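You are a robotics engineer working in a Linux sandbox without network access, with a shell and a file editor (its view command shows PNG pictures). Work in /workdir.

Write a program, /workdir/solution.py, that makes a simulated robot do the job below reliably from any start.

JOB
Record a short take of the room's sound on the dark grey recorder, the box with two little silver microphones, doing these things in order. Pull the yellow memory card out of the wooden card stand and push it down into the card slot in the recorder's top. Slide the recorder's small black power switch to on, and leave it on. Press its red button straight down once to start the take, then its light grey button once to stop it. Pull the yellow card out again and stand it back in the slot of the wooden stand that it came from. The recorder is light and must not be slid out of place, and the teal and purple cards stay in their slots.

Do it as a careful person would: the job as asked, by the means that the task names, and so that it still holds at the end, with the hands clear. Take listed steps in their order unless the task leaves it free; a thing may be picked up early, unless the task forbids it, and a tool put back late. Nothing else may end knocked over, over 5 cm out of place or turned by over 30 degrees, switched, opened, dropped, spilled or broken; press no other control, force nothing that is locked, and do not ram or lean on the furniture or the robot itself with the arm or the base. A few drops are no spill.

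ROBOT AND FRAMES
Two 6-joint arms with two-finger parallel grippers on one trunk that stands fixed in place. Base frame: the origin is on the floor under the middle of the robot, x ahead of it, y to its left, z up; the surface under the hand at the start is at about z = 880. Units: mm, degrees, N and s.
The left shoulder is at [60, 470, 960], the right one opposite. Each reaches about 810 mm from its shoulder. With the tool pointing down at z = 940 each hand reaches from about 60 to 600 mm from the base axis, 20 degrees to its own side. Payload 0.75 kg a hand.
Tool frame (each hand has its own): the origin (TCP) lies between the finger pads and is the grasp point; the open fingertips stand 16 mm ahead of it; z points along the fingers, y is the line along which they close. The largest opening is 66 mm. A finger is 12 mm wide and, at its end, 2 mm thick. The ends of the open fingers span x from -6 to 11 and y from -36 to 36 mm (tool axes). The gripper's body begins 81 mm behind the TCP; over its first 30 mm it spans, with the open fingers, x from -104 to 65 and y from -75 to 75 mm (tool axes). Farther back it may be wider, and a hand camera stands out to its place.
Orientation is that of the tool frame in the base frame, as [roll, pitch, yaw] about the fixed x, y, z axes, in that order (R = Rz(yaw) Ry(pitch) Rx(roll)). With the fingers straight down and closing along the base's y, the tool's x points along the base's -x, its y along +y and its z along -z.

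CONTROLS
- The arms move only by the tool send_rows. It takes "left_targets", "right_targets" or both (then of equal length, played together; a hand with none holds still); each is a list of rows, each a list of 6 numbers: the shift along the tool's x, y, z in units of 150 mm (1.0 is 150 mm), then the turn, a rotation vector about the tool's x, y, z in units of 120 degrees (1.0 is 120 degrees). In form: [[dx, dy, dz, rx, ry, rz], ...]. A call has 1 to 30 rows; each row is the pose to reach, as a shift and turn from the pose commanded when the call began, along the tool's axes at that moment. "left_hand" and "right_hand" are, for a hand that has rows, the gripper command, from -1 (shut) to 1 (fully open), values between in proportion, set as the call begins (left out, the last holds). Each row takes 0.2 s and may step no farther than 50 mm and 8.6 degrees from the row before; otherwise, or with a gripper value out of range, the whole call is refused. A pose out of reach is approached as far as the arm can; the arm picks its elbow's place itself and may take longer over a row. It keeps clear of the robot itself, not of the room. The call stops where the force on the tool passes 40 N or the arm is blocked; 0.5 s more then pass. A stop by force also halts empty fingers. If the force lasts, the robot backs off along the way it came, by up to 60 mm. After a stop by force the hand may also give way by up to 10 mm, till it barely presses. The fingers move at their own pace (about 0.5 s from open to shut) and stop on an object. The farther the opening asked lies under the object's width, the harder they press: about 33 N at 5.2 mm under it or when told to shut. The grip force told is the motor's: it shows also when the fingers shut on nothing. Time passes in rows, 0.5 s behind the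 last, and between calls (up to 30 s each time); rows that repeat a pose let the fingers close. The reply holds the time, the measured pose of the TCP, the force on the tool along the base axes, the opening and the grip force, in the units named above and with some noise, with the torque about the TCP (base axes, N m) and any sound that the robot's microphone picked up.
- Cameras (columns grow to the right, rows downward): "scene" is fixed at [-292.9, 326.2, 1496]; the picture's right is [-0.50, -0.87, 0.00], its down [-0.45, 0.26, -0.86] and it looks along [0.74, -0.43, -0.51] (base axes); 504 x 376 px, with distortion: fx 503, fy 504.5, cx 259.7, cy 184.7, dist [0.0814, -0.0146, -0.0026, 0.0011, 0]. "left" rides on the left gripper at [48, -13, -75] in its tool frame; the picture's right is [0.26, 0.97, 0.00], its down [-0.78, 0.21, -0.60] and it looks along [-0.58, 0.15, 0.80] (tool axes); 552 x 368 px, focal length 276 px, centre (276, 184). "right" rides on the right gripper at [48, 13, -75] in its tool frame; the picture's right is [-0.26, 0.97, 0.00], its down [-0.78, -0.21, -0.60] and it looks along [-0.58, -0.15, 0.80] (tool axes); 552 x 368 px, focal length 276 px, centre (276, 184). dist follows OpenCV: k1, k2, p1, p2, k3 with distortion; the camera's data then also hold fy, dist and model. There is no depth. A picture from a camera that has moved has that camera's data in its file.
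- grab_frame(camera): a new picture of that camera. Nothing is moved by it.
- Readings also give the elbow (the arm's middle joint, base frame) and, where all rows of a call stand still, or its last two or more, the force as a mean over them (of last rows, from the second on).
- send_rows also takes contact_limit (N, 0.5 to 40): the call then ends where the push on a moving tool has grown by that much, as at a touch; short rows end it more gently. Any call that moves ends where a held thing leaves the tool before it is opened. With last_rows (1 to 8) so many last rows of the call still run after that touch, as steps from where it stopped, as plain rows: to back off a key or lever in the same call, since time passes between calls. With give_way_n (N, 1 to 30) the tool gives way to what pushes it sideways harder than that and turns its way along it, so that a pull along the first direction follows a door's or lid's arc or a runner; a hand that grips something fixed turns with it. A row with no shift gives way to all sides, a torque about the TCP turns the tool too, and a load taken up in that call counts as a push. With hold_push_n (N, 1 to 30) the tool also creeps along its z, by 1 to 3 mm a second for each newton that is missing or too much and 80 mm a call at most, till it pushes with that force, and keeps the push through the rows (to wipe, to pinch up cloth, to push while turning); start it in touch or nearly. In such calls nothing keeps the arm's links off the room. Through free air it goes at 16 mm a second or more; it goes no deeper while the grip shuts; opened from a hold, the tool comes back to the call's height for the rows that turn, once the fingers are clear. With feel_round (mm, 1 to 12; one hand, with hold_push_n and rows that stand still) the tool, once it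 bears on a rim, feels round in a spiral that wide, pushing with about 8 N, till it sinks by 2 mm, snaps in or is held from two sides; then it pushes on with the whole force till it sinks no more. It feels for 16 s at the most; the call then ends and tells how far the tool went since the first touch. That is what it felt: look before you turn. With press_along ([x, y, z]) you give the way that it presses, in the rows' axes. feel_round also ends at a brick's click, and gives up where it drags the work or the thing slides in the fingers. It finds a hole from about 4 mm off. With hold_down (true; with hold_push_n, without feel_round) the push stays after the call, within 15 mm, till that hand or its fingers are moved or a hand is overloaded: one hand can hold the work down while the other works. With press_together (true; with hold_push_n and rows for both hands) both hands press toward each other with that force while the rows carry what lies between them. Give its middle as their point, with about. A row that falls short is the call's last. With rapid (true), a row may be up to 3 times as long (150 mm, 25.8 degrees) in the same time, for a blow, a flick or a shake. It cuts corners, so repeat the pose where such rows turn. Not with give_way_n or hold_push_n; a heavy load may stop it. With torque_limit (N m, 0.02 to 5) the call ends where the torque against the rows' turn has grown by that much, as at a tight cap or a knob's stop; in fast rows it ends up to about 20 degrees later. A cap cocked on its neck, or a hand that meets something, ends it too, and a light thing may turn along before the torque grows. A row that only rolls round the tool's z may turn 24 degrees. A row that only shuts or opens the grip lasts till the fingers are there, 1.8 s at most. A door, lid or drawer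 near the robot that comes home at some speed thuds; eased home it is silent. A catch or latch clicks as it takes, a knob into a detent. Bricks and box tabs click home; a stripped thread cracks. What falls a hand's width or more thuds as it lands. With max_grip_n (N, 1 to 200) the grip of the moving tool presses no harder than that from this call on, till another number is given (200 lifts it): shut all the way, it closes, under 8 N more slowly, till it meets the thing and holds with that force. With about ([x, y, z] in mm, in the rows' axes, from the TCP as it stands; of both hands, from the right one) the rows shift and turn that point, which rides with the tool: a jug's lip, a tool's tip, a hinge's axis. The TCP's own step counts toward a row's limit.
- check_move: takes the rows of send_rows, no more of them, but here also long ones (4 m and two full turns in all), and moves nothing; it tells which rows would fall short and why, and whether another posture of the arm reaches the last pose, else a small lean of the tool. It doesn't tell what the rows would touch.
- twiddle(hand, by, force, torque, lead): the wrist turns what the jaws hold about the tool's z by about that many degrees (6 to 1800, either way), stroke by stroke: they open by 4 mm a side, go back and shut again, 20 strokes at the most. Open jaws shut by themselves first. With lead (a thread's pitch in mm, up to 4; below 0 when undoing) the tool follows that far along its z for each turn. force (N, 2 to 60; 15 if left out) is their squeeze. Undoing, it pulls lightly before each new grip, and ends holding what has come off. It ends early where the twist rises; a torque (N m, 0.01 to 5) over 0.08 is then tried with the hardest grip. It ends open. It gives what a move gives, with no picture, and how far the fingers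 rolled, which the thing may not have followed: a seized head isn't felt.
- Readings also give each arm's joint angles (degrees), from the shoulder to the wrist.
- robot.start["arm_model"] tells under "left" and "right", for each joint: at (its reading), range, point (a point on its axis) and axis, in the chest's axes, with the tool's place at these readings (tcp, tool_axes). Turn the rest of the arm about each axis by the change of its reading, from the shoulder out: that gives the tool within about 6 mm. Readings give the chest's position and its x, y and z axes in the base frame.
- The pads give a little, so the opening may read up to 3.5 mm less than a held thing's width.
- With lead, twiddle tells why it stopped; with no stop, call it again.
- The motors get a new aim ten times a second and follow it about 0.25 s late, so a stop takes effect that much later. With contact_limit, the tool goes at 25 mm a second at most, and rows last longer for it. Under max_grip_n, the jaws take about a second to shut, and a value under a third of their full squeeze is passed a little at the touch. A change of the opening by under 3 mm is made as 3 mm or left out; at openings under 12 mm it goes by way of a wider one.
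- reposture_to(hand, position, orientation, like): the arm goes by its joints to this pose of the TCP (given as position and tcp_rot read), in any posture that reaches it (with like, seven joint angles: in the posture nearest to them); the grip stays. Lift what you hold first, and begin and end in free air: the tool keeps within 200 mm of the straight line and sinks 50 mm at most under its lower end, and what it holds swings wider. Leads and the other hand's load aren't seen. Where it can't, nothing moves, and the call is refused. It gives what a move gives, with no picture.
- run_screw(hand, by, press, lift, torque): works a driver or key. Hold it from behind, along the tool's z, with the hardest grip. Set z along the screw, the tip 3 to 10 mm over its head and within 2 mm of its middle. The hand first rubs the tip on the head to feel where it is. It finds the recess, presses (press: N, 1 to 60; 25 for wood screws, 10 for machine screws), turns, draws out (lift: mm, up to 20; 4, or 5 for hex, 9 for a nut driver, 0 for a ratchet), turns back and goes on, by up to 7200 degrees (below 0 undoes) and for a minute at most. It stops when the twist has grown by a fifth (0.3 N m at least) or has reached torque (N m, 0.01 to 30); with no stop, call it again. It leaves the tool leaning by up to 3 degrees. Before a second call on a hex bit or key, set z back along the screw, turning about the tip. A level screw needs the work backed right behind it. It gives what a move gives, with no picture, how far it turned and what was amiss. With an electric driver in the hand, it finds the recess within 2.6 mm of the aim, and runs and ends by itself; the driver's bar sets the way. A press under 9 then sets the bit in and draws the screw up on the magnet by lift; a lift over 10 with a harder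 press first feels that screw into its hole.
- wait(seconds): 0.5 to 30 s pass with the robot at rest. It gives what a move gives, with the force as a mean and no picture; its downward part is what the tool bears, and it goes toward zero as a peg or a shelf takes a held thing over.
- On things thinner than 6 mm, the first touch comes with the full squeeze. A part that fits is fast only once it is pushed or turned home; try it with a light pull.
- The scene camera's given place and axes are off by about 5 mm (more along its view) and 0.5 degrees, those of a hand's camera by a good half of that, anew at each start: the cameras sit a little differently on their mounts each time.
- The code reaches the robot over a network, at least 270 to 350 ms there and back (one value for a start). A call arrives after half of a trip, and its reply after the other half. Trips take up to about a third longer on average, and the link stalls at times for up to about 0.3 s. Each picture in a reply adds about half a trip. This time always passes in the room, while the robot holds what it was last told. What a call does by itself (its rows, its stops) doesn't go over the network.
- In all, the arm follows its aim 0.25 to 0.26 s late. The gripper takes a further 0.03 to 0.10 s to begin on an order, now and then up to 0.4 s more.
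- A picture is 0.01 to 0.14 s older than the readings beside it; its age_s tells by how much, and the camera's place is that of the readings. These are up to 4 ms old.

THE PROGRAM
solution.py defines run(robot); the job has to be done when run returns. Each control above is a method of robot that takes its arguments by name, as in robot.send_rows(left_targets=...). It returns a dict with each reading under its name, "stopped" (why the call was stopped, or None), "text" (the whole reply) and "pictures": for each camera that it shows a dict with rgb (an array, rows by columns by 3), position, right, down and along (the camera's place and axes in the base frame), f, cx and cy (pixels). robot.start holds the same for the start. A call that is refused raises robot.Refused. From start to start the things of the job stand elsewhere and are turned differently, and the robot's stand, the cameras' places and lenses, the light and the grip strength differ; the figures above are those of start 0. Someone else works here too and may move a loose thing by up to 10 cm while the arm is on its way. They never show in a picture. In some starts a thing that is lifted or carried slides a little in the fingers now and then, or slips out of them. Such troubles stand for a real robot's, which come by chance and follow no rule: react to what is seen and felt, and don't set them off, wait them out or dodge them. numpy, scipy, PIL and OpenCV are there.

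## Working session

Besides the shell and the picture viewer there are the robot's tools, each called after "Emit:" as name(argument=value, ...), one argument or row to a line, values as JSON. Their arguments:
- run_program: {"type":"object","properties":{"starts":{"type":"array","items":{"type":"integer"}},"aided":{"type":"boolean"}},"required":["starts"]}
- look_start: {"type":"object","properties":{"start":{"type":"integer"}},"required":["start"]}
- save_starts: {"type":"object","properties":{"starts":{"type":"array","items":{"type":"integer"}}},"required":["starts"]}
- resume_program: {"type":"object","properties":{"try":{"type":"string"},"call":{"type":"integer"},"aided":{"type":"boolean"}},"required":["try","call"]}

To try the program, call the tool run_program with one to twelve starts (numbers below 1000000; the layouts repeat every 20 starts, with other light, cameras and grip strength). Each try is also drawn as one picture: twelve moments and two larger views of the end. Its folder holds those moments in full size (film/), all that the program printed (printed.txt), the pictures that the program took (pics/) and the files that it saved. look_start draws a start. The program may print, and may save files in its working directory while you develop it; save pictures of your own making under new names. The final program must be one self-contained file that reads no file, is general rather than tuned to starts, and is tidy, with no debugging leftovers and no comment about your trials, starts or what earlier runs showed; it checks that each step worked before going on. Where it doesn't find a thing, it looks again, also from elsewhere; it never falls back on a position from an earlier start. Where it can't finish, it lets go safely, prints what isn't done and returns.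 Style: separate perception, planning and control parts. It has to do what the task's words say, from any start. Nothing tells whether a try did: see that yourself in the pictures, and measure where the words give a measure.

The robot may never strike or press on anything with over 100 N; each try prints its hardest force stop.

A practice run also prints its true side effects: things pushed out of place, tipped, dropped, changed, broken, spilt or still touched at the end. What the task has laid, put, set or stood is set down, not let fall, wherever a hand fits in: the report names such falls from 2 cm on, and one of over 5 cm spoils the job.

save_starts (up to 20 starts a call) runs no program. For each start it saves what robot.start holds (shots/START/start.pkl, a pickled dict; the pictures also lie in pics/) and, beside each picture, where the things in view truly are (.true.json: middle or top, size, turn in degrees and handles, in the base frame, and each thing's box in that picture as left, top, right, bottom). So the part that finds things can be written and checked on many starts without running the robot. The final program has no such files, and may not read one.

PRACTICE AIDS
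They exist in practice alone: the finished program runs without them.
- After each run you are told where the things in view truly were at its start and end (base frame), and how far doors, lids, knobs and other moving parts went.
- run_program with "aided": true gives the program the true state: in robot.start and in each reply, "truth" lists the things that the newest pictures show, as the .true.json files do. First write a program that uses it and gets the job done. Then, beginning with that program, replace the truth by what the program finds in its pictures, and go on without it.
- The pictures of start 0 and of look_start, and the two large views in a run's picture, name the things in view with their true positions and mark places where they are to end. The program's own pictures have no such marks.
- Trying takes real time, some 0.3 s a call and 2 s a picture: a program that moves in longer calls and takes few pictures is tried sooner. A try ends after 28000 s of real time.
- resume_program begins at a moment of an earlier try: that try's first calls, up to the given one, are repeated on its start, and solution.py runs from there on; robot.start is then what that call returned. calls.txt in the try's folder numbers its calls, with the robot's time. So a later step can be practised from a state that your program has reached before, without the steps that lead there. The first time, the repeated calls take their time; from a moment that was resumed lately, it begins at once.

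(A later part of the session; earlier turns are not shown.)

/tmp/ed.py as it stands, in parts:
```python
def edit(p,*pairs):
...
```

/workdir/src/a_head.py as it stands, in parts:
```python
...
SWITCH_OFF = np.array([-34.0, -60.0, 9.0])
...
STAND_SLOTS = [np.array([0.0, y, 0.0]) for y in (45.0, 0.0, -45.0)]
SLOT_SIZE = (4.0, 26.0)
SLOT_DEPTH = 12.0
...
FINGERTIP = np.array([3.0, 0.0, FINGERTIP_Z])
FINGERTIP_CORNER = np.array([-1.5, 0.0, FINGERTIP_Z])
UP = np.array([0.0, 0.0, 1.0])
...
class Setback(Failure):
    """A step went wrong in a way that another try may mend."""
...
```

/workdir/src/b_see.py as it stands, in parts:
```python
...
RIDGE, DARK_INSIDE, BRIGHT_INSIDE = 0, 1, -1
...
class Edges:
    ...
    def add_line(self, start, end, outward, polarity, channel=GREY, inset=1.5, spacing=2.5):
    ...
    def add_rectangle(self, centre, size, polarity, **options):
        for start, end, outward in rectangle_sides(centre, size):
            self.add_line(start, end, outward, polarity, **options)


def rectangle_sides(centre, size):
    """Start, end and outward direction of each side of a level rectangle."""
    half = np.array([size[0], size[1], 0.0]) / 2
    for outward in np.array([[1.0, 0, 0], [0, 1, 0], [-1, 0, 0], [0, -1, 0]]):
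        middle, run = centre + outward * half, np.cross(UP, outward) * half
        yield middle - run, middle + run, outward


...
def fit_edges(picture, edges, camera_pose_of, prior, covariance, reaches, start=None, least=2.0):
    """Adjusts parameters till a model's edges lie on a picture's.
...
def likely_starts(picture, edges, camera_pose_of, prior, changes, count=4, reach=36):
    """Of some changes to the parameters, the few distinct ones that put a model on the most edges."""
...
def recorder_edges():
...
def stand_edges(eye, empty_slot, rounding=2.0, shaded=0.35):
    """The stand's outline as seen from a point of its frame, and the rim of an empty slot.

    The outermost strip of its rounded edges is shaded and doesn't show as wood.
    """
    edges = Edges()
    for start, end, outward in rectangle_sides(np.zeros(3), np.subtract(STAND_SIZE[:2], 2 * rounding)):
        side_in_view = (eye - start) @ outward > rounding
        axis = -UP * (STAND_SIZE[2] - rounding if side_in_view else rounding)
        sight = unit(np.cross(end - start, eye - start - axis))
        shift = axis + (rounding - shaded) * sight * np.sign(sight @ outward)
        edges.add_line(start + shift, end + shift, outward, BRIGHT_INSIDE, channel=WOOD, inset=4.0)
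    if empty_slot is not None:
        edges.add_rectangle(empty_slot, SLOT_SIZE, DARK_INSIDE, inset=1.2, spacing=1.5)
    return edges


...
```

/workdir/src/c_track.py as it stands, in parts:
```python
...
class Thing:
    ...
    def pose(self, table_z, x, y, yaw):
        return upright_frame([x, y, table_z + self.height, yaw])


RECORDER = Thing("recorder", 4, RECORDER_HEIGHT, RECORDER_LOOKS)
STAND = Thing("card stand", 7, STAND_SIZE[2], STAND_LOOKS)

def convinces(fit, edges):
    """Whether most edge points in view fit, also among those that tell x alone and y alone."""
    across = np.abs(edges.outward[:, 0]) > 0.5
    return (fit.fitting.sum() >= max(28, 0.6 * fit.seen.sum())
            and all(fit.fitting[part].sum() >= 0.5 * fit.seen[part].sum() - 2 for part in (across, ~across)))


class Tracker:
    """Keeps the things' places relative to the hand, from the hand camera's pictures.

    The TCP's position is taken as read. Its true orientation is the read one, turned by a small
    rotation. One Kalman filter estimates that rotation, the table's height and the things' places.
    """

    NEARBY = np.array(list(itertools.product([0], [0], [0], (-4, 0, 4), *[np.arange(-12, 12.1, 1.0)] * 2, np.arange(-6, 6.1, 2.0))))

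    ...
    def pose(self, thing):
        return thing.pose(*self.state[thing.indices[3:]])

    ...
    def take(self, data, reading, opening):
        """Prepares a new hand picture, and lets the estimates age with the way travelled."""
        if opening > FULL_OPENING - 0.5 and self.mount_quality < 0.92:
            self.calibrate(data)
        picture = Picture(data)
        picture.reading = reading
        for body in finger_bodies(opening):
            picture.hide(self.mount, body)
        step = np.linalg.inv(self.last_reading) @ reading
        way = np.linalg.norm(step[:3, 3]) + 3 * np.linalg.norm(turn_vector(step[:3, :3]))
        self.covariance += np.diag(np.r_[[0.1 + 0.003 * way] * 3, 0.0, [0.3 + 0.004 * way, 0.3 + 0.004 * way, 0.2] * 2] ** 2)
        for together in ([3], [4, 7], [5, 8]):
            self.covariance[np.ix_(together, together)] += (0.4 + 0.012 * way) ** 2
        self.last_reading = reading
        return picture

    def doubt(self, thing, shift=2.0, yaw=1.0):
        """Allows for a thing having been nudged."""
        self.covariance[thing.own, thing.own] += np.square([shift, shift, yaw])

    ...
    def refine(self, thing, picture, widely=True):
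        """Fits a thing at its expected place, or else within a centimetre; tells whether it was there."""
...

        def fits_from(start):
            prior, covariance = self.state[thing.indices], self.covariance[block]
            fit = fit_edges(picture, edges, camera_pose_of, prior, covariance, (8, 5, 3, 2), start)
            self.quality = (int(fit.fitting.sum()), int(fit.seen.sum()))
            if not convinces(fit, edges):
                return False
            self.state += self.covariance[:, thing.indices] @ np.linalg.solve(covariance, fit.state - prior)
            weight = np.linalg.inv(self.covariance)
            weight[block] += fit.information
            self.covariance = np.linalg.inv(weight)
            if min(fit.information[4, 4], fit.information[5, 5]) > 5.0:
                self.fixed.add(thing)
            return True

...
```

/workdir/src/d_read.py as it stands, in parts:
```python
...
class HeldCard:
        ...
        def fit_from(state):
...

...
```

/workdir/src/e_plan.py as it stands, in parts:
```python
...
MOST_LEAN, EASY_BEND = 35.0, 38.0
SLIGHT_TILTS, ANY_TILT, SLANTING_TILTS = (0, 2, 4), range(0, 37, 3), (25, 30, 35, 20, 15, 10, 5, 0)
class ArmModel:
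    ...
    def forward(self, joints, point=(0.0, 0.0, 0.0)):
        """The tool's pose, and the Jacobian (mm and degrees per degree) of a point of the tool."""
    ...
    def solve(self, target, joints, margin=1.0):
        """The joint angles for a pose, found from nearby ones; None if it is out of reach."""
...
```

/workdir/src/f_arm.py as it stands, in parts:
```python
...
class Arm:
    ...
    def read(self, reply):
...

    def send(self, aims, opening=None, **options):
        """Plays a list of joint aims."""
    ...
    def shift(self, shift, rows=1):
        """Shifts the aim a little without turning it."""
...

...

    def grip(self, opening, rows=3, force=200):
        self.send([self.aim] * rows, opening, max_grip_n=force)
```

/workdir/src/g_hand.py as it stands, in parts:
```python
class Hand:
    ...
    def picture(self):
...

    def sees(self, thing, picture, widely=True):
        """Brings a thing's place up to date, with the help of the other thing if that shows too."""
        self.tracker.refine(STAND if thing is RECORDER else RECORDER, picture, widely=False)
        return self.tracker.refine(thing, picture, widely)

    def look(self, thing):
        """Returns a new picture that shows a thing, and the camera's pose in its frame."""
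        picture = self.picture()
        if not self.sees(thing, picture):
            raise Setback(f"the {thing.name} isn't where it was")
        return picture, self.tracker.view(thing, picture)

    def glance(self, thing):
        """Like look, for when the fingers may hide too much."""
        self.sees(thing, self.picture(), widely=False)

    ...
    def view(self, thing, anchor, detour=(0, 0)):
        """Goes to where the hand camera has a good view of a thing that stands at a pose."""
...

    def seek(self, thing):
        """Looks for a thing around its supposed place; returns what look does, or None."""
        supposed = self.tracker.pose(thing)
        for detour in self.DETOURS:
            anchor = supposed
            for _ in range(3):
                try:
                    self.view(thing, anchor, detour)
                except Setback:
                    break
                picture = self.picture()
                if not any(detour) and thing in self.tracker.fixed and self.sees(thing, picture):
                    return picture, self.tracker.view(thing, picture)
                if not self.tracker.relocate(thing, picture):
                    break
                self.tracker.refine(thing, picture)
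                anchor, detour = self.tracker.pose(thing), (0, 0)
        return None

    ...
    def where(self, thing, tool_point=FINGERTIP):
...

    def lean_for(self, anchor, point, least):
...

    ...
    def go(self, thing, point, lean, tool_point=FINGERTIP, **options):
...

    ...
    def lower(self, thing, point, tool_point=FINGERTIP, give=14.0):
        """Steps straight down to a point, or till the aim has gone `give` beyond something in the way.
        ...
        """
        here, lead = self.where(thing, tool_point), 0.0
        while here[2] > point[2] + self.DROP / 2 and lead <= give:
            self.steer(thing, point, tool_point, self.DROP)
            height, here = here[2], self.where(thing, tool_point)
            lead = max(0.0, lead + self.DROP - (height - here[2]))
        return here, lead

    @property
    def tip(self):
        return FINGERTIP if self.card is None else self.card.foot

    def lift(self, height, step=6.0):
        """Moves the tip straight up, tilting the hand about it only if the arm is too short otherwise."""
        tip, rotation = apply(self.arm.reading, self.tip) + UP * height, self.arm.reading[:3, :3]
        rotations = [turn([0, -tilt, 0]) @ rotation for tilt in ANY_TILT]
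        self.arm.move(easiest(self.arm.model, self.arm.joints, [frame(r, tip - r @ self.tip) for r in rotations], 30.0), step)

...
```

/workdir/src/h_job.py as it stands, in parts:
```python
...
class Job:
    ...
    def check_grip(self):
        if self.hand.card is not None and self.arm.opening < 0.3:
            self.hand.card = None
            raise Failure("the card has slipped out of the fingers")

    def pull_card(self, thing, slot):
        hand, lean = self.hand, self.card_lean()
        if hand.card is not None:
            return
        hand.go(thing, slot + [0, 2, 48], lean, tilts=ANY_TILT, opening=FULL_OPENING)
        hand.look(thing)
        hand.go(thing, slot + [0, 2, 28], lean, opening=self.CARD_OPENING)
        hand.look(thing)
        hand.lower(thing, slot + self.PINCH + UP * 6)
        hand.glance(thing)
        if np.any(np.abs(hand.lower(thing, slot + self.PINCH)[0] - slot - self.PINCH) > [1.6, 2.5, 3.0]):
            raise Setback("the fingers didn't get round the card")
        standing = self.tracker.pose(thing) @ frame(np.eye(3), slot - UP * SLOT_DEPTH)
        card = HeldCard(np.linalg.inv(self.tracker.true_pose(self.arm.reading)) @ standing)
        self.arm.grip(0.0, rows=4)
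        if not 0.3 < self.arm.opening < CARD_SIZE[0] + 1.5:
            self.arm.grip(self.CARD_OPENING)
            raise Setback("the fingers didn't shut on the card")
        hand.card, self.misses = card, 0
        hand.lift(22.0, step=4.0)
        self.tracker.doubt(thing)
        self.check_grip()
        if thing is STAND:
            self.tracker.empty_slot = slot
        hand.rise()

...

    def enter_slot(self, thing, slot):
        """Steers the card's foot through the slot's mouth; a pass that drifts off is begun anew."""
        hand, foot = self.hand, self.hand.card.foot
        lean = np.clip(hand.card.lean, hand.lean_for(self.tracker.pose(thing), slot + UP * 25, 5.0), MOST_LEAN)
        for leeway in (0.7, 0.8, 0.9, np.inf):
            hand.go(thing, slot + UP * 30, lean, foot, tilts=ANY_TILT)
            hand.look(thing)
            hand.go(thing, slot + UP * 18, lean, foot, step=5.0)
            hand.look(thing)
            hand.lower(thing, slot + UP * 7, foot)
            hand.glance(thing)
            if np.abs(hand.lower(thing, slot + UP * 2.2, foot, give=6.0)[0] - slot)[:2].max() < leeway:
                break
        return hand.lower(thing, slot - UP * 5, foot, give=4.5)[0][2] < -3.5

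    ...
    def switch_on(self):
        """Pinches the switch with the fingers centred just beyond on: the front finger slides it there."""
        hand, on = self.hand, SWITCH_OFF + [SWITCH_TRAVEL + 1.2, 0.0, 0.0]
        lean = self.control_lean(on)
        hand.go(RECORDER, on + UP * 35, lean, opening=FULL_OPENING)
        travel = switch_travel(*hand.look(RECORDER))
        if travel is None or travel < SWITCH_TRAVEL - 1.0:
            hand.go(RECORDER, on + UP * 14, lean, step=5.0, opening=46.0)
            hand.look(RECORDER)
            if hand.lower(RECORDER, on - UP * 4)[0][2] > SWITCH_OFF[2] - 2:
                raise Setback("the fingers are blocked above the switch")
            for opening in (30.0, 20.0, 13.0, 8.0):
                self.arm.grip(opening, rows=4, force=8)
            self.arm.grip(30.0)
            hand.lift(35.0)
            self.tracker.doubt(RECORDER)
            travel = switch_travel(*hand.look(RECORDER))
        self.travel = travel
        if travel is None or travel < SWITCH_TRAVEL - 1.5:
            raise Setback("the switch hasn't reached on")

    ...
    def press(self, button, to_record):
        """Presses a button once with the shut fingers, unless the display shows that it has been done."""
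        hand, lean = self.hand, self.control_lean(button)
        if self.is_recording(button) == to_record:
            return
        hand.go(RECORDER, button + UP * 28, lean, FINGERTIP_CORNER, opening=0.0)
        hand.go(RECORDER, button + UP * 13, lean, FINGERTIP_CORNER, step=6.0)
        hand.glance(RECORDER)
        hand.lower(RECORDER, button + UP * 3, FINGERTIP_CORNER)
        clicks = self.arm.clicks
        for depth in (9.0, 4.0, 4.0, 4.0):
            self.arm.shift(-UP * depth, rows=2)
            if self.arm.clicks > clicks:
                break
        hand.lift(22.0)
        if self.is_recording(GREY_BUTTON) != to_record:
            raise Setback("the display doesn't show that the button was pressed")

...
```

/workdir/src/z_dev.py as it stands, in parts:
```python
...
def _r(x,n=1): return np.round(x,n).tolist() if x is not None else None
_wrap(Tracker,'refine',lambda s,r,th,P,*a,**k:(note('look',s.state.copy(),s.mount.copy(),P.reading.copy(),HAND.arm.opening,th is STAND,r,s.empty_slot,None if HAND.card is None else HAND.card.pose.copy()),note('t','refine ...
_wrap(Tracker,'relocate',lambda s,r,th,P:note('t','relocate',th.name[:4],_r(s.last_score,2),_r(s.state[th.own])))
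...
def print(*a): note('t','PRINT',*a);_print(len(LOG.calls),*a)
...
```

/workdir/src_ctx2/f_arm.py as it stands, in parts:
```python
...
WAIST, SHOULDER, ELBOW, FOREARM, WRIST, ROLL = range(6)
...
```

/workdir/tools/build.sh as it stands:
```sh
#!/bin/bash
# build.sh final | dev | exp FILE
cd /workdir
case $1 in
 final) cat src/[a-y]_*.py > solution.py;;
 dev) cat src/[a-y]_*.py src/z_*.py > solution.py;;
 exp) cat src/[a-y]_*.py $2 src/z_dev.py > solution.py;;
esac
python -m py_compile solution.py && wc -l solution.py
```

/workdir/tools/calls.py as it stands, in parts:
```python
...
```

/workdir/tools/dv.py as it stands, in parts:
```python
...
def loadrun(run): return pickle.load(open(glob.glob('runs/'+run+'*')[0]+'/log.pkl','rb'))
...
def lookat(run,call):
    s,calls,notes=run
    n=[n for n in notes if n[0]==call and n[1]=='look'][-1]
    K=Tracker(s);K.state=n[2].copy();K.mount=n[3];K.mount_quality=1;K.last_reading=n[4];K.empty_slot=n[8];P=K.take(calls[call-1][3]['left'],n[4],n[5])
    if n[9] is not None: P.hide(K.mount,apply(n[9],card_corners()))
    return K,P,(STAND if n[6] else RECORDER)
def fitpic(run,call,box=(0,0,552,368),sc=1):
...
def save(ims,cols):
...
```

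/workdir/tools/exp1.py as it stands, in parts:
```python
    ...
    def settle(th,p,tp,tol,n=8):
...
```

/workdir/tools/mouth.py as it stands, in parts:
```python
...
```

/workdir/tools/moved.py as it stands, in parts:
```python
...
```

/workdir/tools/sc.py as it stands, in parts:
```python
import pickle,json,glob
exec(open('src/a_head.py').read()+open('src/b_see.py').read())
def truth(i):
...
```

View /workdir/pics/a.png

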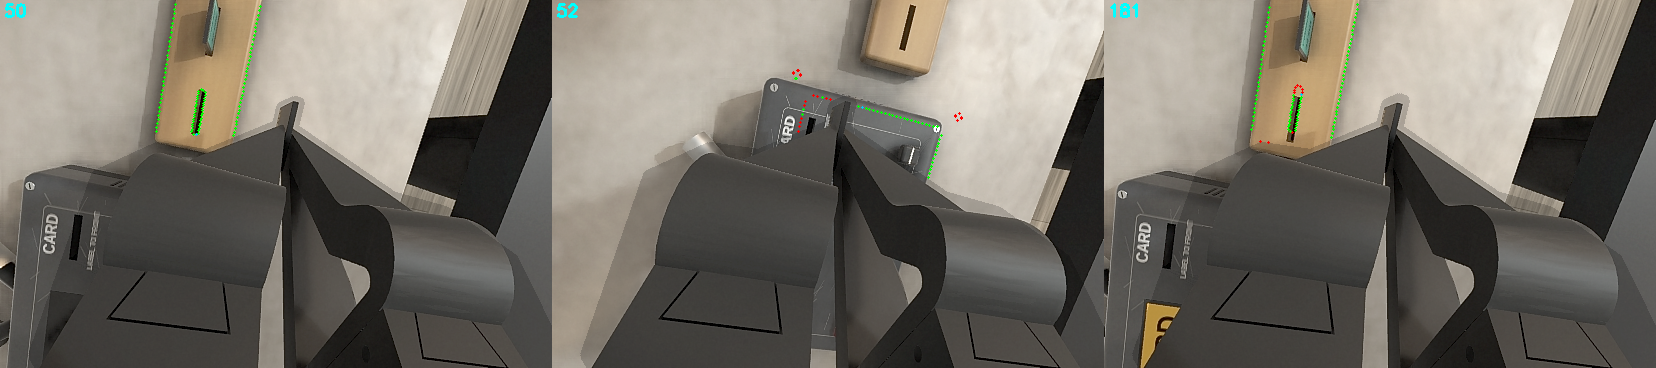

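```bash
cd /workdir; python - <<'E'
exec(open('tools/ed.py').read())
edit('b_see.py',('''    """The stand's outline as seen from a point of its frame, and the rim of an empty slot.
''','''    """The stand's outline as seen from a point of its frame, and the slots' rims where no card hides them.
'''),
('''    if empty_slot is not None:
        edges.add_rectangle(empty_slot, SLOT_SIZE, DARK_INSIDE, inset=1.2, spacing=1.5)
''','''    for slot in STAND_SLOTS:
        for start, end, outward in rectangle_sides(slot, SLOT_SIZE):
            if slot is empty_slot or (outward[1] and (eye - start) @ outward > 5.0):
                edges.add_line(start, end, outward, DARK_INSIDE, inset=1.2, spacing=1.0 if outward[1] else 2.0)
'''))
edit('c_track.py',(('def convinces','class Tracker'),'''def agreement(fit, edges):
    """The share of the edge points in view that fit; those that tell x and those that tell y count alike."""
    across = np.abs(edges.outward[:, 0]) > 0.5
    shares = [(fit.fitting[part].sum() + 1) / (fit.seen[part].sum() + 1) for part in (across, ~across)]
    return np.mean(shares) * (fit.fitting.sum() >= 28)


'''),
('[0.3 + 0.004 * way, 0.3 + 0.004 * way, 0.2] * 2]','[0.3 + 0.015 * way, 0.3 + 0.015 * way, 0.2] * 2]'),
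(('        def fits_from(start):',None),'''        def fit_from(start):
            return fit_edges(picture, edges, camera_pose_of, prior, self.covariance[block], (8, 5, 3, 2), start)

        edges = recorder_edges() if thing is RECORDER else stand_edges(self.view(STAND, picture)[:3, 3], self.empty_slot)
        prior, block = self.state[thing.indices], np.ix_(thing.indices, thing.indices)
        fit = fit_from(prior)
        if widely and agreement(fit, edges) < 0.88:
            self.doubt(thing, 4.0, 2.0)
            starts = [prior, *likely_starts(picture, edges, camera_pose_of, prior, self.NEARBY)]
            fit = max(map(fit_from, starts), key=lambda candidate: agreement(candidate, edges))
        self.quality = (int(fit.fitting.sum()), int(fit.seen.sum()), round(float(agreement(fit, edges)), 2))
        if agreement(fit, edges) < 0.75:
            return False
        self.state += self.covariance[:, thing.indices] @ np.linalg.solve(self.covariance[block], fit.state - prior)
        weight = np.linalg.inv(self.covariance)
        weight[block] += fit.information
        self.covariance = np.linalg.inv(weight)
        if min(fit.information[4, 4], fit.information[5, 5]) > 5.0:
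            self.fixed.add(thing)
        return True


'''))
edit('f_arm.py',('    def grip(self','''    def snatch_up(self):
        """Lifts the tool quickly by the shoulder alone, so that it leaves a button without bouncing."""
        upward = np.eye(6)[SHOULDER] * np.sign(self.model.forward(self.joints)[1][2, SHOULDER])
        self.send([self.aim + upward * angle for angle in (4.0, 7.5)])

    def grip(self'''))
edit('g_hand.py',(('    def sees(self','    def look(self'),''),
('if not self.sees(thing, picture):\n            raise','if not self.tracker.refine(thing, picture):\n            raise'),
('self.sees(thing, self.picture(), widely=False)','self.tracker.refine(thing, self.picture(), widely=False)'),
('and self.sees(thing, picture)','and self.tracker.refine(thing, picture)'),
('''    @property
    def tip(self)''','''    def settle(self, thing, point, tool_point=FINGERTIP, give=14.0):
        """Like lower, but then takes the aim back so that the hand neither presses nor sinks any farther."""
        lead = self.lower(thing, point, tool_point, give)[1]
        self.arm.shift(UP * (lead + 1.5))
        return self.where(thing, tool_point)

    @property
    def tip(self)'''))
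edit('h_job.py',
('hand.lower(thing, slot + self.PINCH)[0] - slot - self.PINCH) > [1.6, 2.5, 3.0]','hand.settle(thing, slot + self.PINCH) - slot - self.PINCH) > [1.6, 2.5, 3.5]'),
(('    def enter_slot','        hand.card = None\n        self.arm.grip(self.CARD_OPENING)\n        hand.lift(35'),'''    def line_up(self, thing, slot):
        """Steers the card's foot down to the slot's mouth; a pass that drifts off is begun anew."""
        hand, foot = self.hand, self.hand.card.foot
        lean = np.clip(hand.card.lean, hand.lean_for(self.tracker.pose(thing), slot + UP * 25, 5.0), MOST_LEAN)
        hand.go(thing, slot + [0, 40, 44], lean, foot, tilts=ANY_TILT)
        hand.look(thing)
        for leeway in (0.7, 0.8, 0.9, np.inf):
            hand.go(thing, slot + UP * 32, lean, foot, tilts=ANY_TILT)
            hand.look(thing)
            hand.go(thing, slot + UP * 18, lean, foot, step=5.0)
            hand.look(thing)
            hand.lower(thing, slot + UP * 7, foot)
            hand.glance(thing)
            if np.abs(hand.lower(thing, slot + UP * 2.2, foot, give=7.0)[0] - slot)[:2].max() < leeway:
                return

    def insert_card(self, thing, slot):
        hand, foot = self.hand, self.hand.card.foot
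        aim = slot + [*self.SLOT_SEARCH[self.misses % len(self.SLOT_SEARCH)], 0.0]
        self.line_up(thing, aim)
        depth = -hand.lower(thing, aim - UP * 4, foot, give=5.0)[0][2]
        if depth > 2.0:
            depth = -hand.lower(thing, aim - UP * (SLOT_DEPTH - 2), foot, give=7.0)[0][2]
        if depth < SLOT_DEPTH - 4.5:
            self.misses += 1
            raise Setback(f"the card doesn't slip into the {thing.name}'s slot")
        hand.settle(thing, aim - UP * (SLOT_DEPTH + 8), foot, give=4.5)
'''),
('''            if hand.lower(RECORDER, on - UP * 4)[0][2] > SWITCH_OFF[2] - 2:''','''            if hand.settle(RECORDER, on + [0, 2, -4.5], FINGERTIP_CORNER)[2] > SWITCH_OFF[2] - 2:'''),
('hand.go(RECORDER, on + UP * 14, lean, step=5.0, opening=46.0)','hand.go(RECORDER, on + [0, 2, 12], lean, FINGERTIP_CORNER, step=5.0, opening=46.0)'),
('self.arm.grip(30.0)\n','self.arm.grip(20.0, force=8)\n'),
('''        hand.lift(22.0)
        if self.is_rec''','''        self.arm.snatch_up()
        if self.is_rec'''))
edit('z_dev.py',("('other' if k else 'main')","('glance' if k else 'main')"))
E
grep -n "max_grip_n\|grip(" src/*.py | cut -c1-150; sed -i 's/K.empty_slot=n\[8\]/K.empty_slot=next((a for a in STAND_SLOTS if n[8] is not None and (a==n[8]).all()),None)/' tools/dv.py
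```

```text
src/f_arm.py:86:    def grip(self, opening, rows=3, force=200):
src/f_arm.py:87:        self.send([self.aim] * rows, opening, max_grip_n=force)
src/h_job.py:34:                self.check_grip()
src/h_job.py:71:    def check_grip(self):
src/h_job.py:90:        self.arm.grip(0.0, rows=4)
src/h_job.py:92:            self.arm.grip(self.CARD_OPENING)
src/h_job.py:97:        self.check_grip()
src/h_job.py:109:            self.check_grip()
src/h_job.py:153:        self.arm.grip(self.CARD_OPENING)
src/h_job.py:176:                self.arm.grip(opening, rows=4, force=8)
src/h_job.py:177:            self.arm.grip(20.0, force=8)
src/h_job.py:232:            self.arm.grip(self.CARD_OPENING)
```

```bash
cd /workdir; tools/build.sh dev; python -c "import solution"
```

```text
1233 solution.py
```

Emit:
run_program(
  starts=[7,6,8,9,10,11],
  aided=true,
)

```text
start 7: the program ran to its end; ended at 342 s after 264 calls; force stops 0; side effects: none; picture: runs/018_start7/film.png
truly, at the start (base frame, mm): memory card middle [543.0, 45.0, 902.0], turned -90.0 degrees; recorder's card slot top [588.0, 125.0, 906.0], turned -90.0 degrees; recorder power switch middle [529.0, 120.0, 923.0], slid to 0.0 (shut 0.0, open 12.0); recorder's red button middle [535.0, 235.0, 920.0], slid to -0.0 (shut 0.0, open 2.0); recorder's grey button middle [535.0, 190.0, 920.0], slid to -0.0 (shut 0.0, open 2.0); card stand's left slot top [543.0, 45.0, 886.0], turned -90.0 degrees; effects channel fader middle [367.0, -539.0, 939.0], slid to -0.0 (shut 0.0, open 56.0); aux channel fader middle [365.0, -508.0, 939.0], slid to -0.0 (shut 0.0, open 56.0); main fader middle [369.0, -600.0, 939.0], slid to -0.0 (shut 0.0, open 56.0); computer channel fader middle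 [364.0, -477.0, 939.0], slid to -0.0 (shut 0.0, open 56.0); keys channel fader middle [363.0, -446.0, 939.0], slid to -0.0 (shut 0.0, open 56.0); headphones middle [490.0, 520.0, 917.0], turned -70.0 degrees; guitar channel fader middle [361.0, -415.0, 939.0], slid to -0.0 (shut 0.0, open 56.0); effects pan knob middle [460.0, -535.0, 951.0], turned to 135.0 degrees (shut 0.0, open 270.0); aux pan knob middle [458.0, -504.0, 951.0], turned to 135.0 degrees (shut 0.0, open 270.0); computer pan knob middle [457.0, -473.0, 951.0], turned to 135.0 degrees (shut 0.0, open 270.0)
truly, at the end (base frame, mm): memory card middle [543.0, 45.0, 902.0], turned -90.0 degrees; recorder's card slot top [587.0, 127.0, 906.0], turned -90.0 degrees; recorder power switch middle [540.0, 122.0, 923.0], slid to 12.0 (shut 0.0, open 12.0); recorder's red button middle [534.0, 237.0, 920.0], slid to -0.0 (shut 0.0, open 2.0); recorder's grey button middle [534.0, 192.0, 920.0], slid to -0.0 (shut 0.0, open 2.0); card stand's left slot top [543.0, 45.0, 886.0], turned -90.0 degrees; effects channel fader middle [367.0, -539.0, 939.0], slid to -0.0 (shut 0.0, open 56.0); aux channel fader middle [365.0, -508.0, 939.0], slid to -0.0 (shut 0.0, open 56.0); main fader middle [369.0, -600.0, 939.0], slid to -0.0 (shut 0.0, open 56.0); computer channel fader middle [364.0, -477.0, 939.0], slid to -0.0 (shut 0.0, open 56.0); keys channel fader middle [363.0, -446.0, 939.0], slid to -0.0 (shut 0.0, open 56.0); headphones middle [490.0, 520.0, 917.0], turned -70.0 degrees; guitar channel fader middle [361.0, -415.0, 939.0], slid to -0.0 (shut 0.0, open 56.0); effects pan knob middle [460.0, -535.0, 951.0], turned to 135.0 degrees (shut 0.0, open 270.0); aux pan knob middle [458.0, -504.0, 951.0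], turned to 135.0 degrees (shut 0.0, open 270.0); computer pan knob middle [457.0, -473.0, 951.0], turned to 135.0 degrees (shut 0.0, open 270.0)
truly, parts that move: recorder power switch slides from 0 (shut) to 12 (open) mm: 0 at the start, 0 to 12 on the way, 12 at the end; recorder's red button slides from 0 (shut) to 2 (open) mm: -0 at the start, -0 to 2 on the way, -0 at the end; recorder's grey button slides from 0 (shut) to 2 (open) mm: -0 at the start, -0 to 2 on the way, -0 at the end; effects channel fader slides from 0 (shut) to 56 (open) mm: -0 at the start, -0 to -0 on the way, -0 at the end; aux channel fader slides from 0 (shut) to 56 (open) mm: -0 at the start, -0 to -0 on the way, -0 at the end; main fader slides from 0 (shut) to 56 (open) mm: -0 at the start, -0 to -0 on the way, -0 at the end; computer channel fader slides from 0 (shut) to 56 (open) mm: -0 at the start, -0 to -0 on the way, -0 at the end; keys channel fader slides from 0 (shut) to 56 (open) mm: -0 at the start, -0 to -0 on the way, -0 at the end
59 Trying again: the card doesn't slip into the recorder's slot.
88 Trying again: the card doesn't slip into the recorder's slot.
261 The take is recorded and the yellow card is back in the stand.

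start 6: the program ran to its end; ended at 256 s after 210 calls; force stops 0; side effects: none; picture: runs/018_start6/film.png
truly, at the start (base frame, mm): memory card middle [370.0, 111.0, 902.0], turned -90.0 degrees; recorder's card slot top [415.0, 191.0, 906.0], turned -90.0 degrees; recorder power switch middle [356.0, 186.0, 923.0], slid to 0.0 (shut 0.0, open 12.0); recorder's red button middle [362.0, 301.0, 920.0], slid to -0.0 (shut 0.0, open 2.0); recorder's grey button middle [362.0, 256.0, 920.0], slid to -0.0 (shut 0.0, open 2.0); card stand's left slot top [370.0, 111.0, 886.0], turned -90.0 degrees; lid middle [430.0, -744.0, 1058.0], turned -68.0 degrees; effects pan knob middle [410.0, -535.0, 951.0], turned to 135.0 degrees (shut 0.0, open 270.0); phones knob middle [466.0, -596.0, 960.0], turned to 60.0 degrees (shut 0.0, open 270.0); effects send knob middle [440.0, -534.0, 957.0], turned to 135.0 degrees (shut 0.0, open 270.0); effects bass knob middle [471.0, -532.0, 961.0], turned to 135.0 degrees (shut 0.0, open 270.0); aux pan knob middle [408.0, -504.0, 951.0], turned to 135.0 degrees (shut 0.0, open 270.0); aux send knob middle [439.0, -503.0, 957.0], turned to 135.0 degrees (shut 0.0, open 270.0); mixer power switch middle [506.0, -598.0, 964.0], slid to -0.0 (shut 0.0, open 12.0); phantom power switch middle [504.0, -566.0, 964.0], slid to -0.0 (shut 0.0, open 12.0); guitar lead middle [570.0, -459.0, 1152.0]
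truly, at the end (base frame, mm): memory card middle [371.0, 110.0, 902.0], turned -87.0 degrees; recorder's card slot top [415.0, 190.0, 906.0], turned -90.0 degrees; recorder power switch middle [367.0, 185.0, 923.0], slid to 11.3 (shut 0.0, open 12.0); recorder's red button middle [362.0, 300.0, 920.0], slid to -0.0 (shut 0.0, open 2.0); recorder's grey button middle [362.0, 255.0, 920.0], slid to -0.0 (shut 0.0, open 2.0); card stand's left slot top [371.0, 111.0, 886.0], turned -90.0 degrees; lid middle [430.0, -744.0, 1058.0], turned -68.0 degrees; effects pan knob middle [410.0, -535.0, 951.0], turned to 135.0 degrees (shut 0.0, open 270.0); phones knob middle [466.0, -596.0, 960.0], turned to 60.0 degrees (shut 0.0, open 270.0); effects send knob middle [440.0, -534.0, 957.0], turned to 135.0 degrees (shut 0.0, open 270.0); effects bass knob middle [471.0, -532.0, 961.0], turned to 135.0 degrees (shut 0.0, open 270.0); aux pan knob middle [408.0, -504.0, 951.0], turned to 135.0 degrees (shut 0.0, open 270.0); aux send knob middle [439.0, -503.0, 957.0], turned to 135.0 degrees (shut 0.0, open 270.0); mixer power switch middle [506.0, -598.0, 964.0], slid to -0.0 (shut 0.0, open 12.0); phantom power switch middle [504.0, -566.0, 964.0], slid to -0.0 (shut 0.0, open 12.0); guitar lead middle [570.0, -459.0, 1152.0]
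truly, parts that move: recorder power switch slides from 0 (shut) to 12 (open) mm: 0 at the start, 0 to 11.3 on the way, 11.3 at the end; recorder's red button slides from 0 (shut) to 2 (open) mm: -0 at the start, -0 to 2 on the way, -0 at the end; recorder's grey button slides from 0 (shut) to 2 (open) mm: -0 at the start, -0 to 2 on the way, -0 at the end; effects pan knob turns from 0 (shut) to 270 (open) degrees: 135 at the start, 135 to 135 on the way, 135 at the end; phones knob turns from 0 (shut) to 270 (open) degrees: 60 at the start, 60 to 60 on the way, 60 at the end; effects send knob turns from 0 (shut) to 270 (open) degrees: 135 at the start, 135 to 135 on the way, 135 at the end; effects bass knob turns from 0 (shut) to 270 (open) degrees: 135 at the start, 135 to 135 on the way, 135 at the end; aux pan knob turns from 0 (shut) to 270 (open) degrees: 135 at the start, 135 to 135 on the way, 135 at the end
208 The take is recorded and the yellow card is back in the stand.

start 8: the program ran to its end; ended at 264 s after 226 calls; force stops 0; side effects: none; picture: runs/018_start8/film.png
truly, at the start (base frame, mm): memory card middle [436.0, 45.0, 902.0], turned -90.0 degrees; recorder's card slot top [481.0, 125.0, 906.0], turned -90.0 degrees; recorder power switch middle [422.0, 120.0, 923.0], slid to 0.0 (shut 0.0, open 12.0); recorder's red button middle [428.0, 235.0, 920.0], slid to -0.0 (shut 0.0, open 2.0); recorder's grey button middle [428.0, 190.0, 920.0], slid to -0.0 (shut 0.0, open 2.0); card stand's left slot top [436.0, 45.0, 886.0], turned -90.0 degrees; lid middle [430.0, -744.0, 1058.0], turned -68.0 degrees; effects pan knob middle [410.0, -535.0, 951.0], turned to 135.0 degrees (shut 0.0, open 270.0); phones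 knob middle [466.0, -596.0, 960.0], turned to 60.0 degrees (shut 0.0, open 270.0); effects send knob middle [440.0, -534.0, 957.0], turned to 135.0 degrees (shut 0.0, open 270.0); effects bass knob middle [471.0, -532.0, 961.0], turned to 135.0 degrees (shut 0.0, open 270.0); aux pan knob middle [408.0, -504.0, 951.0], turned to 135.0 degrees (shut 0.0, open 270.0); aux send knob middle [439.0, -503.0, 957.0], turned to 135.0 degrees (shut 0.0, open 270.0); guitar lead middle [570.0, -459.0, 1152.0]; aux bass knob middle [469.0, -501.0, 961.0], turned to 135.0 degrees (shut 0.0, open 270.0); phantom power switch middle [504.0, -566.0, 964.0], slid to -0.0 (shut 0.0, open 12.0)
truly, at the end (base frame, mm): memory card middle [437.0, 44.0, 902.0], turned -88.0 degrees; recorder's card slot top [481.0, 124.0, 906.0], turned -90.0 degrees; recorder power switch middle [433.0, 119.0, 923.0], slid to 11.1 (shut 0.0, open 12.0); recorder's red button middle [428.0, 234.0, 920.0], slid to -0.0 (shut 0.0, open 2.0); recorder's grey button middle [428.0, 189.0, 920.0], slid to -0.0 (shut 0.0, open 2.0); card stand's left slot top [438.0, 45.0, 886.0], turned -91.0 degrees; lid middle [430.0, -744.0, 1058.0], turned -68.0 degrees; effects pan knob middle [410.0, -535.0, 951.0], turned to 135.0 degrees (shut 0.0, open 270.0); phones knob middle [466.0, -596.0, 960.0], turned to 60.0 degrees (shut 0.0, open 270.0); effects send knob middle [440.0, -534.0, 957.0], turned to 135.0 degrees (shut 0.0, open 270.0); effects bass knob middle [471.0, -532.0, 961.0], turned to 135.0 degrees (shut 0.0, open 270.0); aux pan knob middle [408.0, -504.0, 951.0], turned to 135.0 degrees (shut 0.0, open 270.0); aux send knob middle [439.0, -503.0, 957.0], turned to 135.0 degrees (shut 0.0, open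 270.0); guitar lead middle [570.0, -459.0, 1152.0]; phantom power switch middle [504.0, -566.0, 964.0], slid to -0.0 (shut 0.0, open 12.0); aux bass knob middle [469.0, -501.0, 961.0], turned to 135.0 degrees (shut 0.0, open 270.0)
truly, parts that move: recorder power switch slides from 0 (shut) to 12 (open) mm: 0 at the start, 0 to 11.2 on the way, 11.1 at the end; recorder's red button slides from 0 (shut) to 2 (open) mm: -0 at the start, -0 to 2 on the way, -0 at the end; recorder's grey button slides from 0 (shut) to 2 (open) mm: -0 at the start, -0 to 2 on the way, -0 at the end; effects pan knob turns from 0 (shut) to 270 (open) degrees: 135 at the start, 135 to 135 on the way, 135 at the end; phones knob turns from 0 (shut) to 270 (open) degrees: 60 at the start, 60 to 60 on the way, 60 at the end; effects send knob turns from 0 (shut) to 270 (open) degrees: 135 at the start, 135 to 135 on the way, 135 at the end; effects bass knob turns from 0 (shut) to 270 (open) degrees: 135 at the start, 135 to 135 on the way, 135 at the end; aux pan knob turns from 0 (shut) to 270 (open) degrees: 135 at the start, 135 to 135 on the way, 135 at the end
174 Trying again: the card stand isn't where it was.
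181 Trying again: the card stand isn't where it was.
224 The take is recorded and the yellow card is back in the stand.

start 9: the program ran to its end; ended at 179 s after 138 calls; force stops 0; side effects: none; picture: runs/018_start9/film.png
truly, at the start (base frame, mm): memory card middle [370.0, 115.0, 902.0], turned -90.0 degrees; recorder's card slot top [415.0, 195.0, 906.0], turned -90.0 degrees; recorder power switch middle [356.0, 190.0, 923.0], slid to 0.0 (shut 0.0, open 12.0); recorder's red button middle [362.0, 305.0, 920.0], slid to -0.0 (shut 0.0, open 2.0); recorder's grey button middle [362.0, 260.0, 920.0], slid to -0.0 (shut 0.0, open 2.0); card stand's left slot top [370.0, 115.0, 886.0], turned -90.0 degrees; lid middle [430.0, -744.0, 1058.0], turned -68.0 degrees; effects pan knob middle [410.0, -535.0, 951.0], turned to 135.0 degrees (shut 0.0, open 270.0); phones knob middle [466.0, -596.0, 960.0], turned to 60.0 degrees (shut 0.0, open 270.0); effects send knob middle [440.0, -534.0, 957.0], turned to 135.0 degrees (shut 0.0, open 270.0); effects bass knob middle [471.0, -532.0, 961.0], turned to 135.0 degrees (shut 0.0, open 270.0); aux pan knob middle [408.0, -504.0, 951.0], turned to 135.0 degrees (shut 0.0, open 270.0); aux send knob middle [439.0, -503.0, 957.0], turned to 135.0 degrees (shut 0.0, open 270.0); guitar lead middle [570.0, -459.0, 1152.0]; phantom power switch middle [504.0, -566.0, 964.0], slid to -0.0 (shut 0.0, open 12.0); mixer power switch middle [506.0, -598.0, 964.0], slid to -0.0 (shut 0.0, open 12.0)
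truly, at the end (base frame, mm): memory card middle [416.0, 194.0, 922.0], turned -90.0 degrees; recorder's card slot top [416.0, 195.0, 906.0], turned -90.0 degrees; recorder power switch middle [368.0, 190.0, 923.0], slid to 11.3 (shut 0.0, open 12.0); recorder's red button middle [363.0, 305.0, 920.0], slid to -0.0 (shut 0.0, open 2.0); recorder's grey button middle [363.0, 260.0, 920.0], slid to -0.0 (shut 0.0, open 2.0); card stand's left slot top [370.0, 115.0, 886.0], turned -90.0 degrees; lid middle [430.0, -744.0, 1058.0], turned -68.0 degrees; effects pan knob middle [410.0, -535.0, 951.0], turned to 135.0 degrees (shut 0.0, open 270.0); phones knob middle [466.0, -596.0, 960.0], turned to 60.0 degrees (shut 0.0, open 270.0); effects send knob middle [440.0, -534.0, 957.0], turned to 135.0 degrees (shut 0.0, open 270.0); effects bass knob middle [471.0, -532.0, 961.0], turned to 135.0 degrees (shut 0.0, open 270.0); aux pan knob middle [408.0, -504.0, 951.0], turned to 135.0 degrees (shut 0.0, open 270.0); aux send knob middle [439.0, -503.0, 957.0], turned to 135.0 degrees (shut 0.0, open 270.0); guitar lead middle [570.0, -459.0, 1152.0]; phantom power switch middle [504.0, -566.0, 964.0], slid to -0.0 (shut 0.0, open 12.0); mixer power switch middle [506.0, -598.0, 964.0], slid to -0.0 (shut 0.0, open 12.0)
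truly, parts that move: recorder power switch slides from 0 (shut) to 12 (open) mm: 0 at the start, 0 to 11.3 on the way, 11.3 at the end; recorder's red button slides from 0 (shut) to 2 (open) mm: -0 at the start, -0 to -0 on the way, -0 at the end; recorder's grey button slides from 0 (shut) to 2 (open) mm: -0 at the start, -0 to -0 on the way, -0 at the end; effects pan knob turns from 0 (shut) to 270 (open) degrees: 135 at the start, 135 to 135 on the way, 135 at the end; phones knob turns from 0 (shut) to 270 (open) degrees: 60 at the start, 60 to 60 on the way, 60 at the end; effects send knob turns from 0 (shut) to 270 (open) degrees: 135 at the start, 135 to 135 on the way, 135 at the end; effects bass knob turns from 0 (shut) to 270 (open) degrees: 135 at the start, 135 to 135 on the way, 135 at the end; aux pan knob turns from 0 (shut) to 270 (open) degrees: 135 at the start, 135 to 135 on the way, 135 at the end
116 Trying again: the display is hidden.
120 Trying again: the display is hidden.
124 Trying again: the display is hidden.
128 Trying again: the display is hidden.
132 Trying again: the display is hidden.
136 Stopped because the display is hidden. Not done: starting the take; stopping the take; standing the yellow card back in its slot.

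start 10: the program ran to its end; ended at 253 s after 216 calls; force stops 0; side effects: none; picture: runs/018_start10/film.png
truly, at the start (base frame, mm): memory card middle [320.0, 110.0, 902.0], turned -90.0 degrees; recorder's card slot top [365.0, 190.0, 906.0], turned -90.0 degrees; recorder power switch middle [306.0, 185.0, 923.0], slid to 0.0 (shut 0.0, open 12.0); recorder's red button middle [312.0, 300.0, 920.0], slid to -0.0 (shut 0.0, open 2.0); recorder's grey button middle [312.0, 255.0, 920.0], slid to -0.0 (shut 0.0, open 2.0); card stand's left slot top [320.0, 110.0, 886.0], turned -90.0 degrees; lid middle [380.0, -744.0, 1058.0], turned -68.0 degrees; guitar lead middle [520.0, -459.0, 1152.0]; phones knob middle [416.0, -596.0, 960.0], turned to 60.0 degrees (shut 0.0, open 270.0); effects send knob middle [390.0, -534.0, 957.0], turned to 135.0 degrees (shut 0.0, open 270.0); effects bass knob middle [421.0, -532.0, 961.0], turned to 135.0 degrees (shut 0.0, open 270.0); mixer power switch middle [456.0, -598.0, 964.0], slid to -0.0 (shut 0.0, open 12.0); phantom power switch middle [454.0, -566.0, 964.0], slid to -0.0 (shut 0.0, open 12.0); effects pan knob middle [360.0, -535.0, 951.0], turned to 135.0 degrees (shut 0.0, open 270.0); effects treble knob middle [452.0, -531.0, 966.0], turned to 135.0 degrees (shut 0.0, open 270.0); aux send knob middle [389.0, -503.0, 957.0], turned to 135.0 degrees (shut 0.0, open 270.0)
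truly, at the end (base frame, mm): memory card middle [317.0, 110.0, 902.0], turned -88.0 degrees; recorder's card slot top [366.0, 189.0, 906.0], turned -90.0 degrees; recorder power switch middle [319.0, 184.0, 923.0], slid to 11.9 (shut 0.0, open 12.0); recorder's red button middle [313.0, 299.0, 920.0], slid to -0.0 (shut 0.0, open 2.0); recorder's grey button middle [313.0, 254.0, 920.0], slid to -0.0 (shut 0.0, open 2.0); card stand's left slot top [318.0, 110.0, 886.0], turned -89.0 degrees; lid middle [380.0, -744.0, 1058.0], turned -68.0 degrees; guitar lead middle [520.0, -459.0, 1152.0]; phones knob middle [416.0, -596.0, 960.0], turned to 60.0 degrees (shut 0.0, open 270.0); effects send knob middle [390.0, -534.0, 957.0], turned to 135.0 degrees (shut 0.0, open 270.0); effects bass knob middle [421.0, -532.0, 961.0], turned to 135.0 degrees (shut 0.0, open 270.0); mixer power switch middle [456.0, -598.0, 964.0], slid to -0.0 (shut 0.0, open 12.0); phantom power switch middle [454.0, -566.0, 964.0], slid to -0.0 (shut 0.0, open 12.0); effects pan knob middle [360.0, -535.0, 951.0], turned to 135.0 degrees (shut 0.0, open 270.0); effects treble knob middle [452.0, -531.0, 966.0], turned to 135.0 degrees (shut 0.0, open 270.0); aux send knob middle [389.0, -503.0, 957.0], turned to 135.0 degrees (shut 0.0, open 270.0)
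truly, parts that move: recorder power switch slides from 0 (shut) to 12 (open) mm: 0 at the start, 0 to 11.9 on the way, 11.9 at the end; recorder's red button slides from 0 (shut) to 2 (open) mm: -0 at the start, -0 to 2 on the way, -0 at the end; recorder's grey button slides from 0 (shut) to 2 (open) mm: -0 at the start, -0 to 2 on the way, -0 at the end; phones knob turns from 0 (shut) to 270 (open) degrees: 60 at the start, 60 to 60 on the way, 60 at the end; effects send knob turns from 0 (shut) to 270 (open) degrees: 135 at the start, 135 to 135 on the way, 135 at the end; effects bass knob turns from 0 (shut) to 270 (open) degrees: 135 at the start, 135 to 135 on the way, 135 at the end; mixer power switch slides from 0 (shut) to 12 (open) mm: -0 at the start, -0 to -0 on the way, -0 at the end; phantom power switch slides from 0 (shut) to 12 (open) mm: -0 at the start, -0 to -0 on the way, -0 at the end
214 The take is recorded and the yellow card is back in the stand.

start 11: the program ran to its end; ended at 190 s after 143 calls; force stops 6, the hardest at 40 N; side effects: none; picture: runs/018_start11/film.png
truly, at the start (base frame, mm): memory card middle [500.0, 45.0, 902.0], turned -90.0 degrees; recorder's card slot top [545.0, 125.0, 906.0], turned -90.0 degrees; recorder power switch middle [486.0, 120.0, 923.0], slid to 0.0 (shut 0.0, open 12.0); recorder's red button middle [492.0, 235.0, 920.0], slid to -0.0 (shut 0.0, open 2.0); recorder's grey button middle [492.0, 190.0, 920.0], slid to -0.0 (shut 0.0, open 2.0); card stand's left slot top [500.0, 45.0, 886.0], turned -90.0 degrees; lid middle [380.0, -744.0, 1058.0], turned -68.0 degrees; guitar lead middle [520.0, -459.0, 1152.0]; phones knob middle [416.0, -596.0, 960.0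], turned to 60.0 degrees (shut 0.0, open 270.0); effects send knob middle [390.0, -534.0, 957.0], turned to 135.0 degrees (shut 0.0, open 270.0); effects bass knob middle [421.0, -532.0, 961.0], turned to 135.0 degrees (shut 0.0, open 270.0); mixer power switch middle [456.0, -598.0, 964.0], slid to -0.0 (shut 0.0, open 12.0); phantom power switch middle [454.0, -566.0, 964.0], slid to -0.0 (shut 0.0, open 12.0); effects treble knob middle [452.0, -531.0, 966.0], turned to 135.0 degrees (shut 0.0, open 270.0); effects pan knob middle [360.0, -535.0, 951.0], turned to 135.0 degrees (shut 0.0, open 270.0); aux send knob middle [389.0, -503.0, 957.0], turned to 135.0 degrees (shut 0.0, open 270.0)
truly, at the end (base frame, mm): memory card middle [545.0, 124.0, 922.0], turned -90.0 degrees; recorder's card slot top [545.0, 125.0, 906.0], turned -90.0 degrees; recorder power switch middle [497.0, 120.0, 923.0], slid to 11.1 (shut 0.0, open 12.0); recorder's red button middle [492.0, 235.0, 920.0], slid to -0.0 (shut 0.0, open 2.0); recorder's grey button middle [492.0, 190.0, 920.0], slid to -0.0 (shut 0.0, open 2.0); card stand's left slot top [501.0, 45.0, 886.0], turned -90.0 degrees; lid middle [380.0, -744.0, 1058.0], turned -68.0 degrees; guitar lead middle [520.0, -459.0, 1152.0]; phones knob middle [416.0, -596.0, 960.0], turned to 60.0 degrees (shut 0.0, open 270.0); effects send knob middle [390.0, -534.0, 957.0], turned to 135.0 degrees (shut 0.0, open 270.0); effects bass knob middle [421.0, -532.0, 961.0], turned to 135.0 degrees (shut 0.0, open 270.0); mixer power switch middle [456.0, -598.0, 964.0], slid to -0.0 (shut 0.0, open 12.0); phantom power switch middle [454.0, -566.0, 964.0], slid to -0.0 (shut 0.0, open 12.0); effects treble knob middle [452.0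, -531.0, 966.0], turned to 135.0 degrees (shut 0.0, open 270.0); effects pan knob middle [360.0, -535.0, 951.0], turned to 135.0 degrees (shut 0.0, open 270.0); aux send knob middle [389.0, -503.0, 957.0], turned to 135.0 degrees (shut 0.0, open 270.0)
truly, parts that move: recorder power switch slides from 0 (shut) to 12 (open) mm: 0 at the start, 0 to 11.1 on the way, 11.1 at the end; recorder's red button slides from 0 (shut) to 2 (open) mm: -0 at the start, -0 to -0 on the way, -0 at the end; recorder's grey button slides from 0 (shut) to 2 (open) mm: -0 at the start, -0 to -0 on the way, -0 at the end; phones knob turns from 0 (shut) to 270 (open) degrees: 60 at the start, 60 to 60 on the way, 60 at the end; effects send knob turns from 0 (shut) to 270 (open) degrees: 135 at the start, 135 to 135 on the way, 135 at the end; effects bass knob turns from 0 (shut) to 270 (open) degrees: 135 at the start, 135 to 135 on the way, 135 at the end; mixer power switch slides from 0 (shut) to 12 (open) mm: -0 at the start, -0 to -0 on the way, -0 at the end; phantom power switch slides from 0 (shut) to 12 (open) mm: -0 at the start, -0 to -0 on the way, -0 at the end
126 Trying again: the arm was stopped (stopped in row 8 (left hand): the force on the tool passed its limit at 40 N (the readings are from after the stop); the commanded pose is now the measured one).
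129 Trying again: the arm was stopped (stopped in row 5 (left hand): the force on the tool passed its limit at 40 N (the readings are from after the stop); the commanded pose is now the measured one).
132 Trying again: the arm was stopped (stopped in row 5 (left hand): the force on the tool passed its limit at 40 N (the readings are from after the stop); the commanded pose is now the measured one).
135 Trying again: the arm was stopped (stopped in row 5 (left hand): the force on the tool passed its limit at 40 N (the readings are from after the stop); the commanded pose is now the measured one).
138 Trying again: the arm was stopped (stopped in row 5 (left hand): the force on the tool passed its limit at 40 N (the readings are from after the stop); the commanded pose is now the measured one).
141 Stopped because the arm was stopped (stopped in row 5 (left hand): the force on the tool passed its limit at 40 N (the readings are from after the stop); the commanded pose is now the measured one). Not done: starting the take; stopping the take; standing the yellow card back in its slot.
```

```bash
cd /workdir; ls runs/018_start11/film | head -20; python tools/calls.py 018_start11 124-129 | cut -c1-150; python - <<'E'
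exec(open('tools/dv.py').read())
import json
a=cv2.imread('runs/018_start11/film.png');print(a.shape)
r=loadrun('018_start9');r2=loadrun('018_start11')
print([x[0] for x in r[2] if x[1]=='look'][-6:],[x[0] for x in r2[2] if x[1]=='look'][-6:])
print(r2[1][125][2]['left_joint angles'],r2[1][125][2]['left_tcp_rot'],r2[1][125][2]['left_elbow'])
save([fitpic(r,116),fitpic(r2,128),r2[0]['pictures']['scene']['rgb']],3)
E
```

```text
00_0s.png
01_7s.png
02_23s.png
03_34s.png
04_51s.png
05_68s.png
06_85s.png
07_102s.png
08_122s.png
09_139s.png
10_164s.png
11_190s.png
124 158.8 10 tip [498.39 119.11 963.12] open 20.3 0.0 F [-14.0, 7.4, -8.7] None [nan, nan, nan]
125 grab_frame
126 162.3 8 tip [491.37 208.73 972.9 ] open 65.9 0.1 F [-2.5, 0.7, -0.3] None [nan, nan, nan]
127 164.0 4 tip [515.31 183.92 987.47] open 65.9 0.0 F [-22.1, 8.6, -5.5] None [nan, nan, nan]
128 grab_frame
129 166.6 5 tip [500.21 203.24 978.08] open 65.9 0.0 F [-16.9, 5.9, -4.9] None [nan, nan, nan]
(1000, 1280, 3)
[126, 128, 130, 132, 134, 136] [125, 128, 131, 134, 137, 140]
[22.7, 27.4, 0.0, 67.1, 19.6, 83.6, 107.9] [175.2, -19.0, -92.1] [236.2, 396.1, 1199.0]
```

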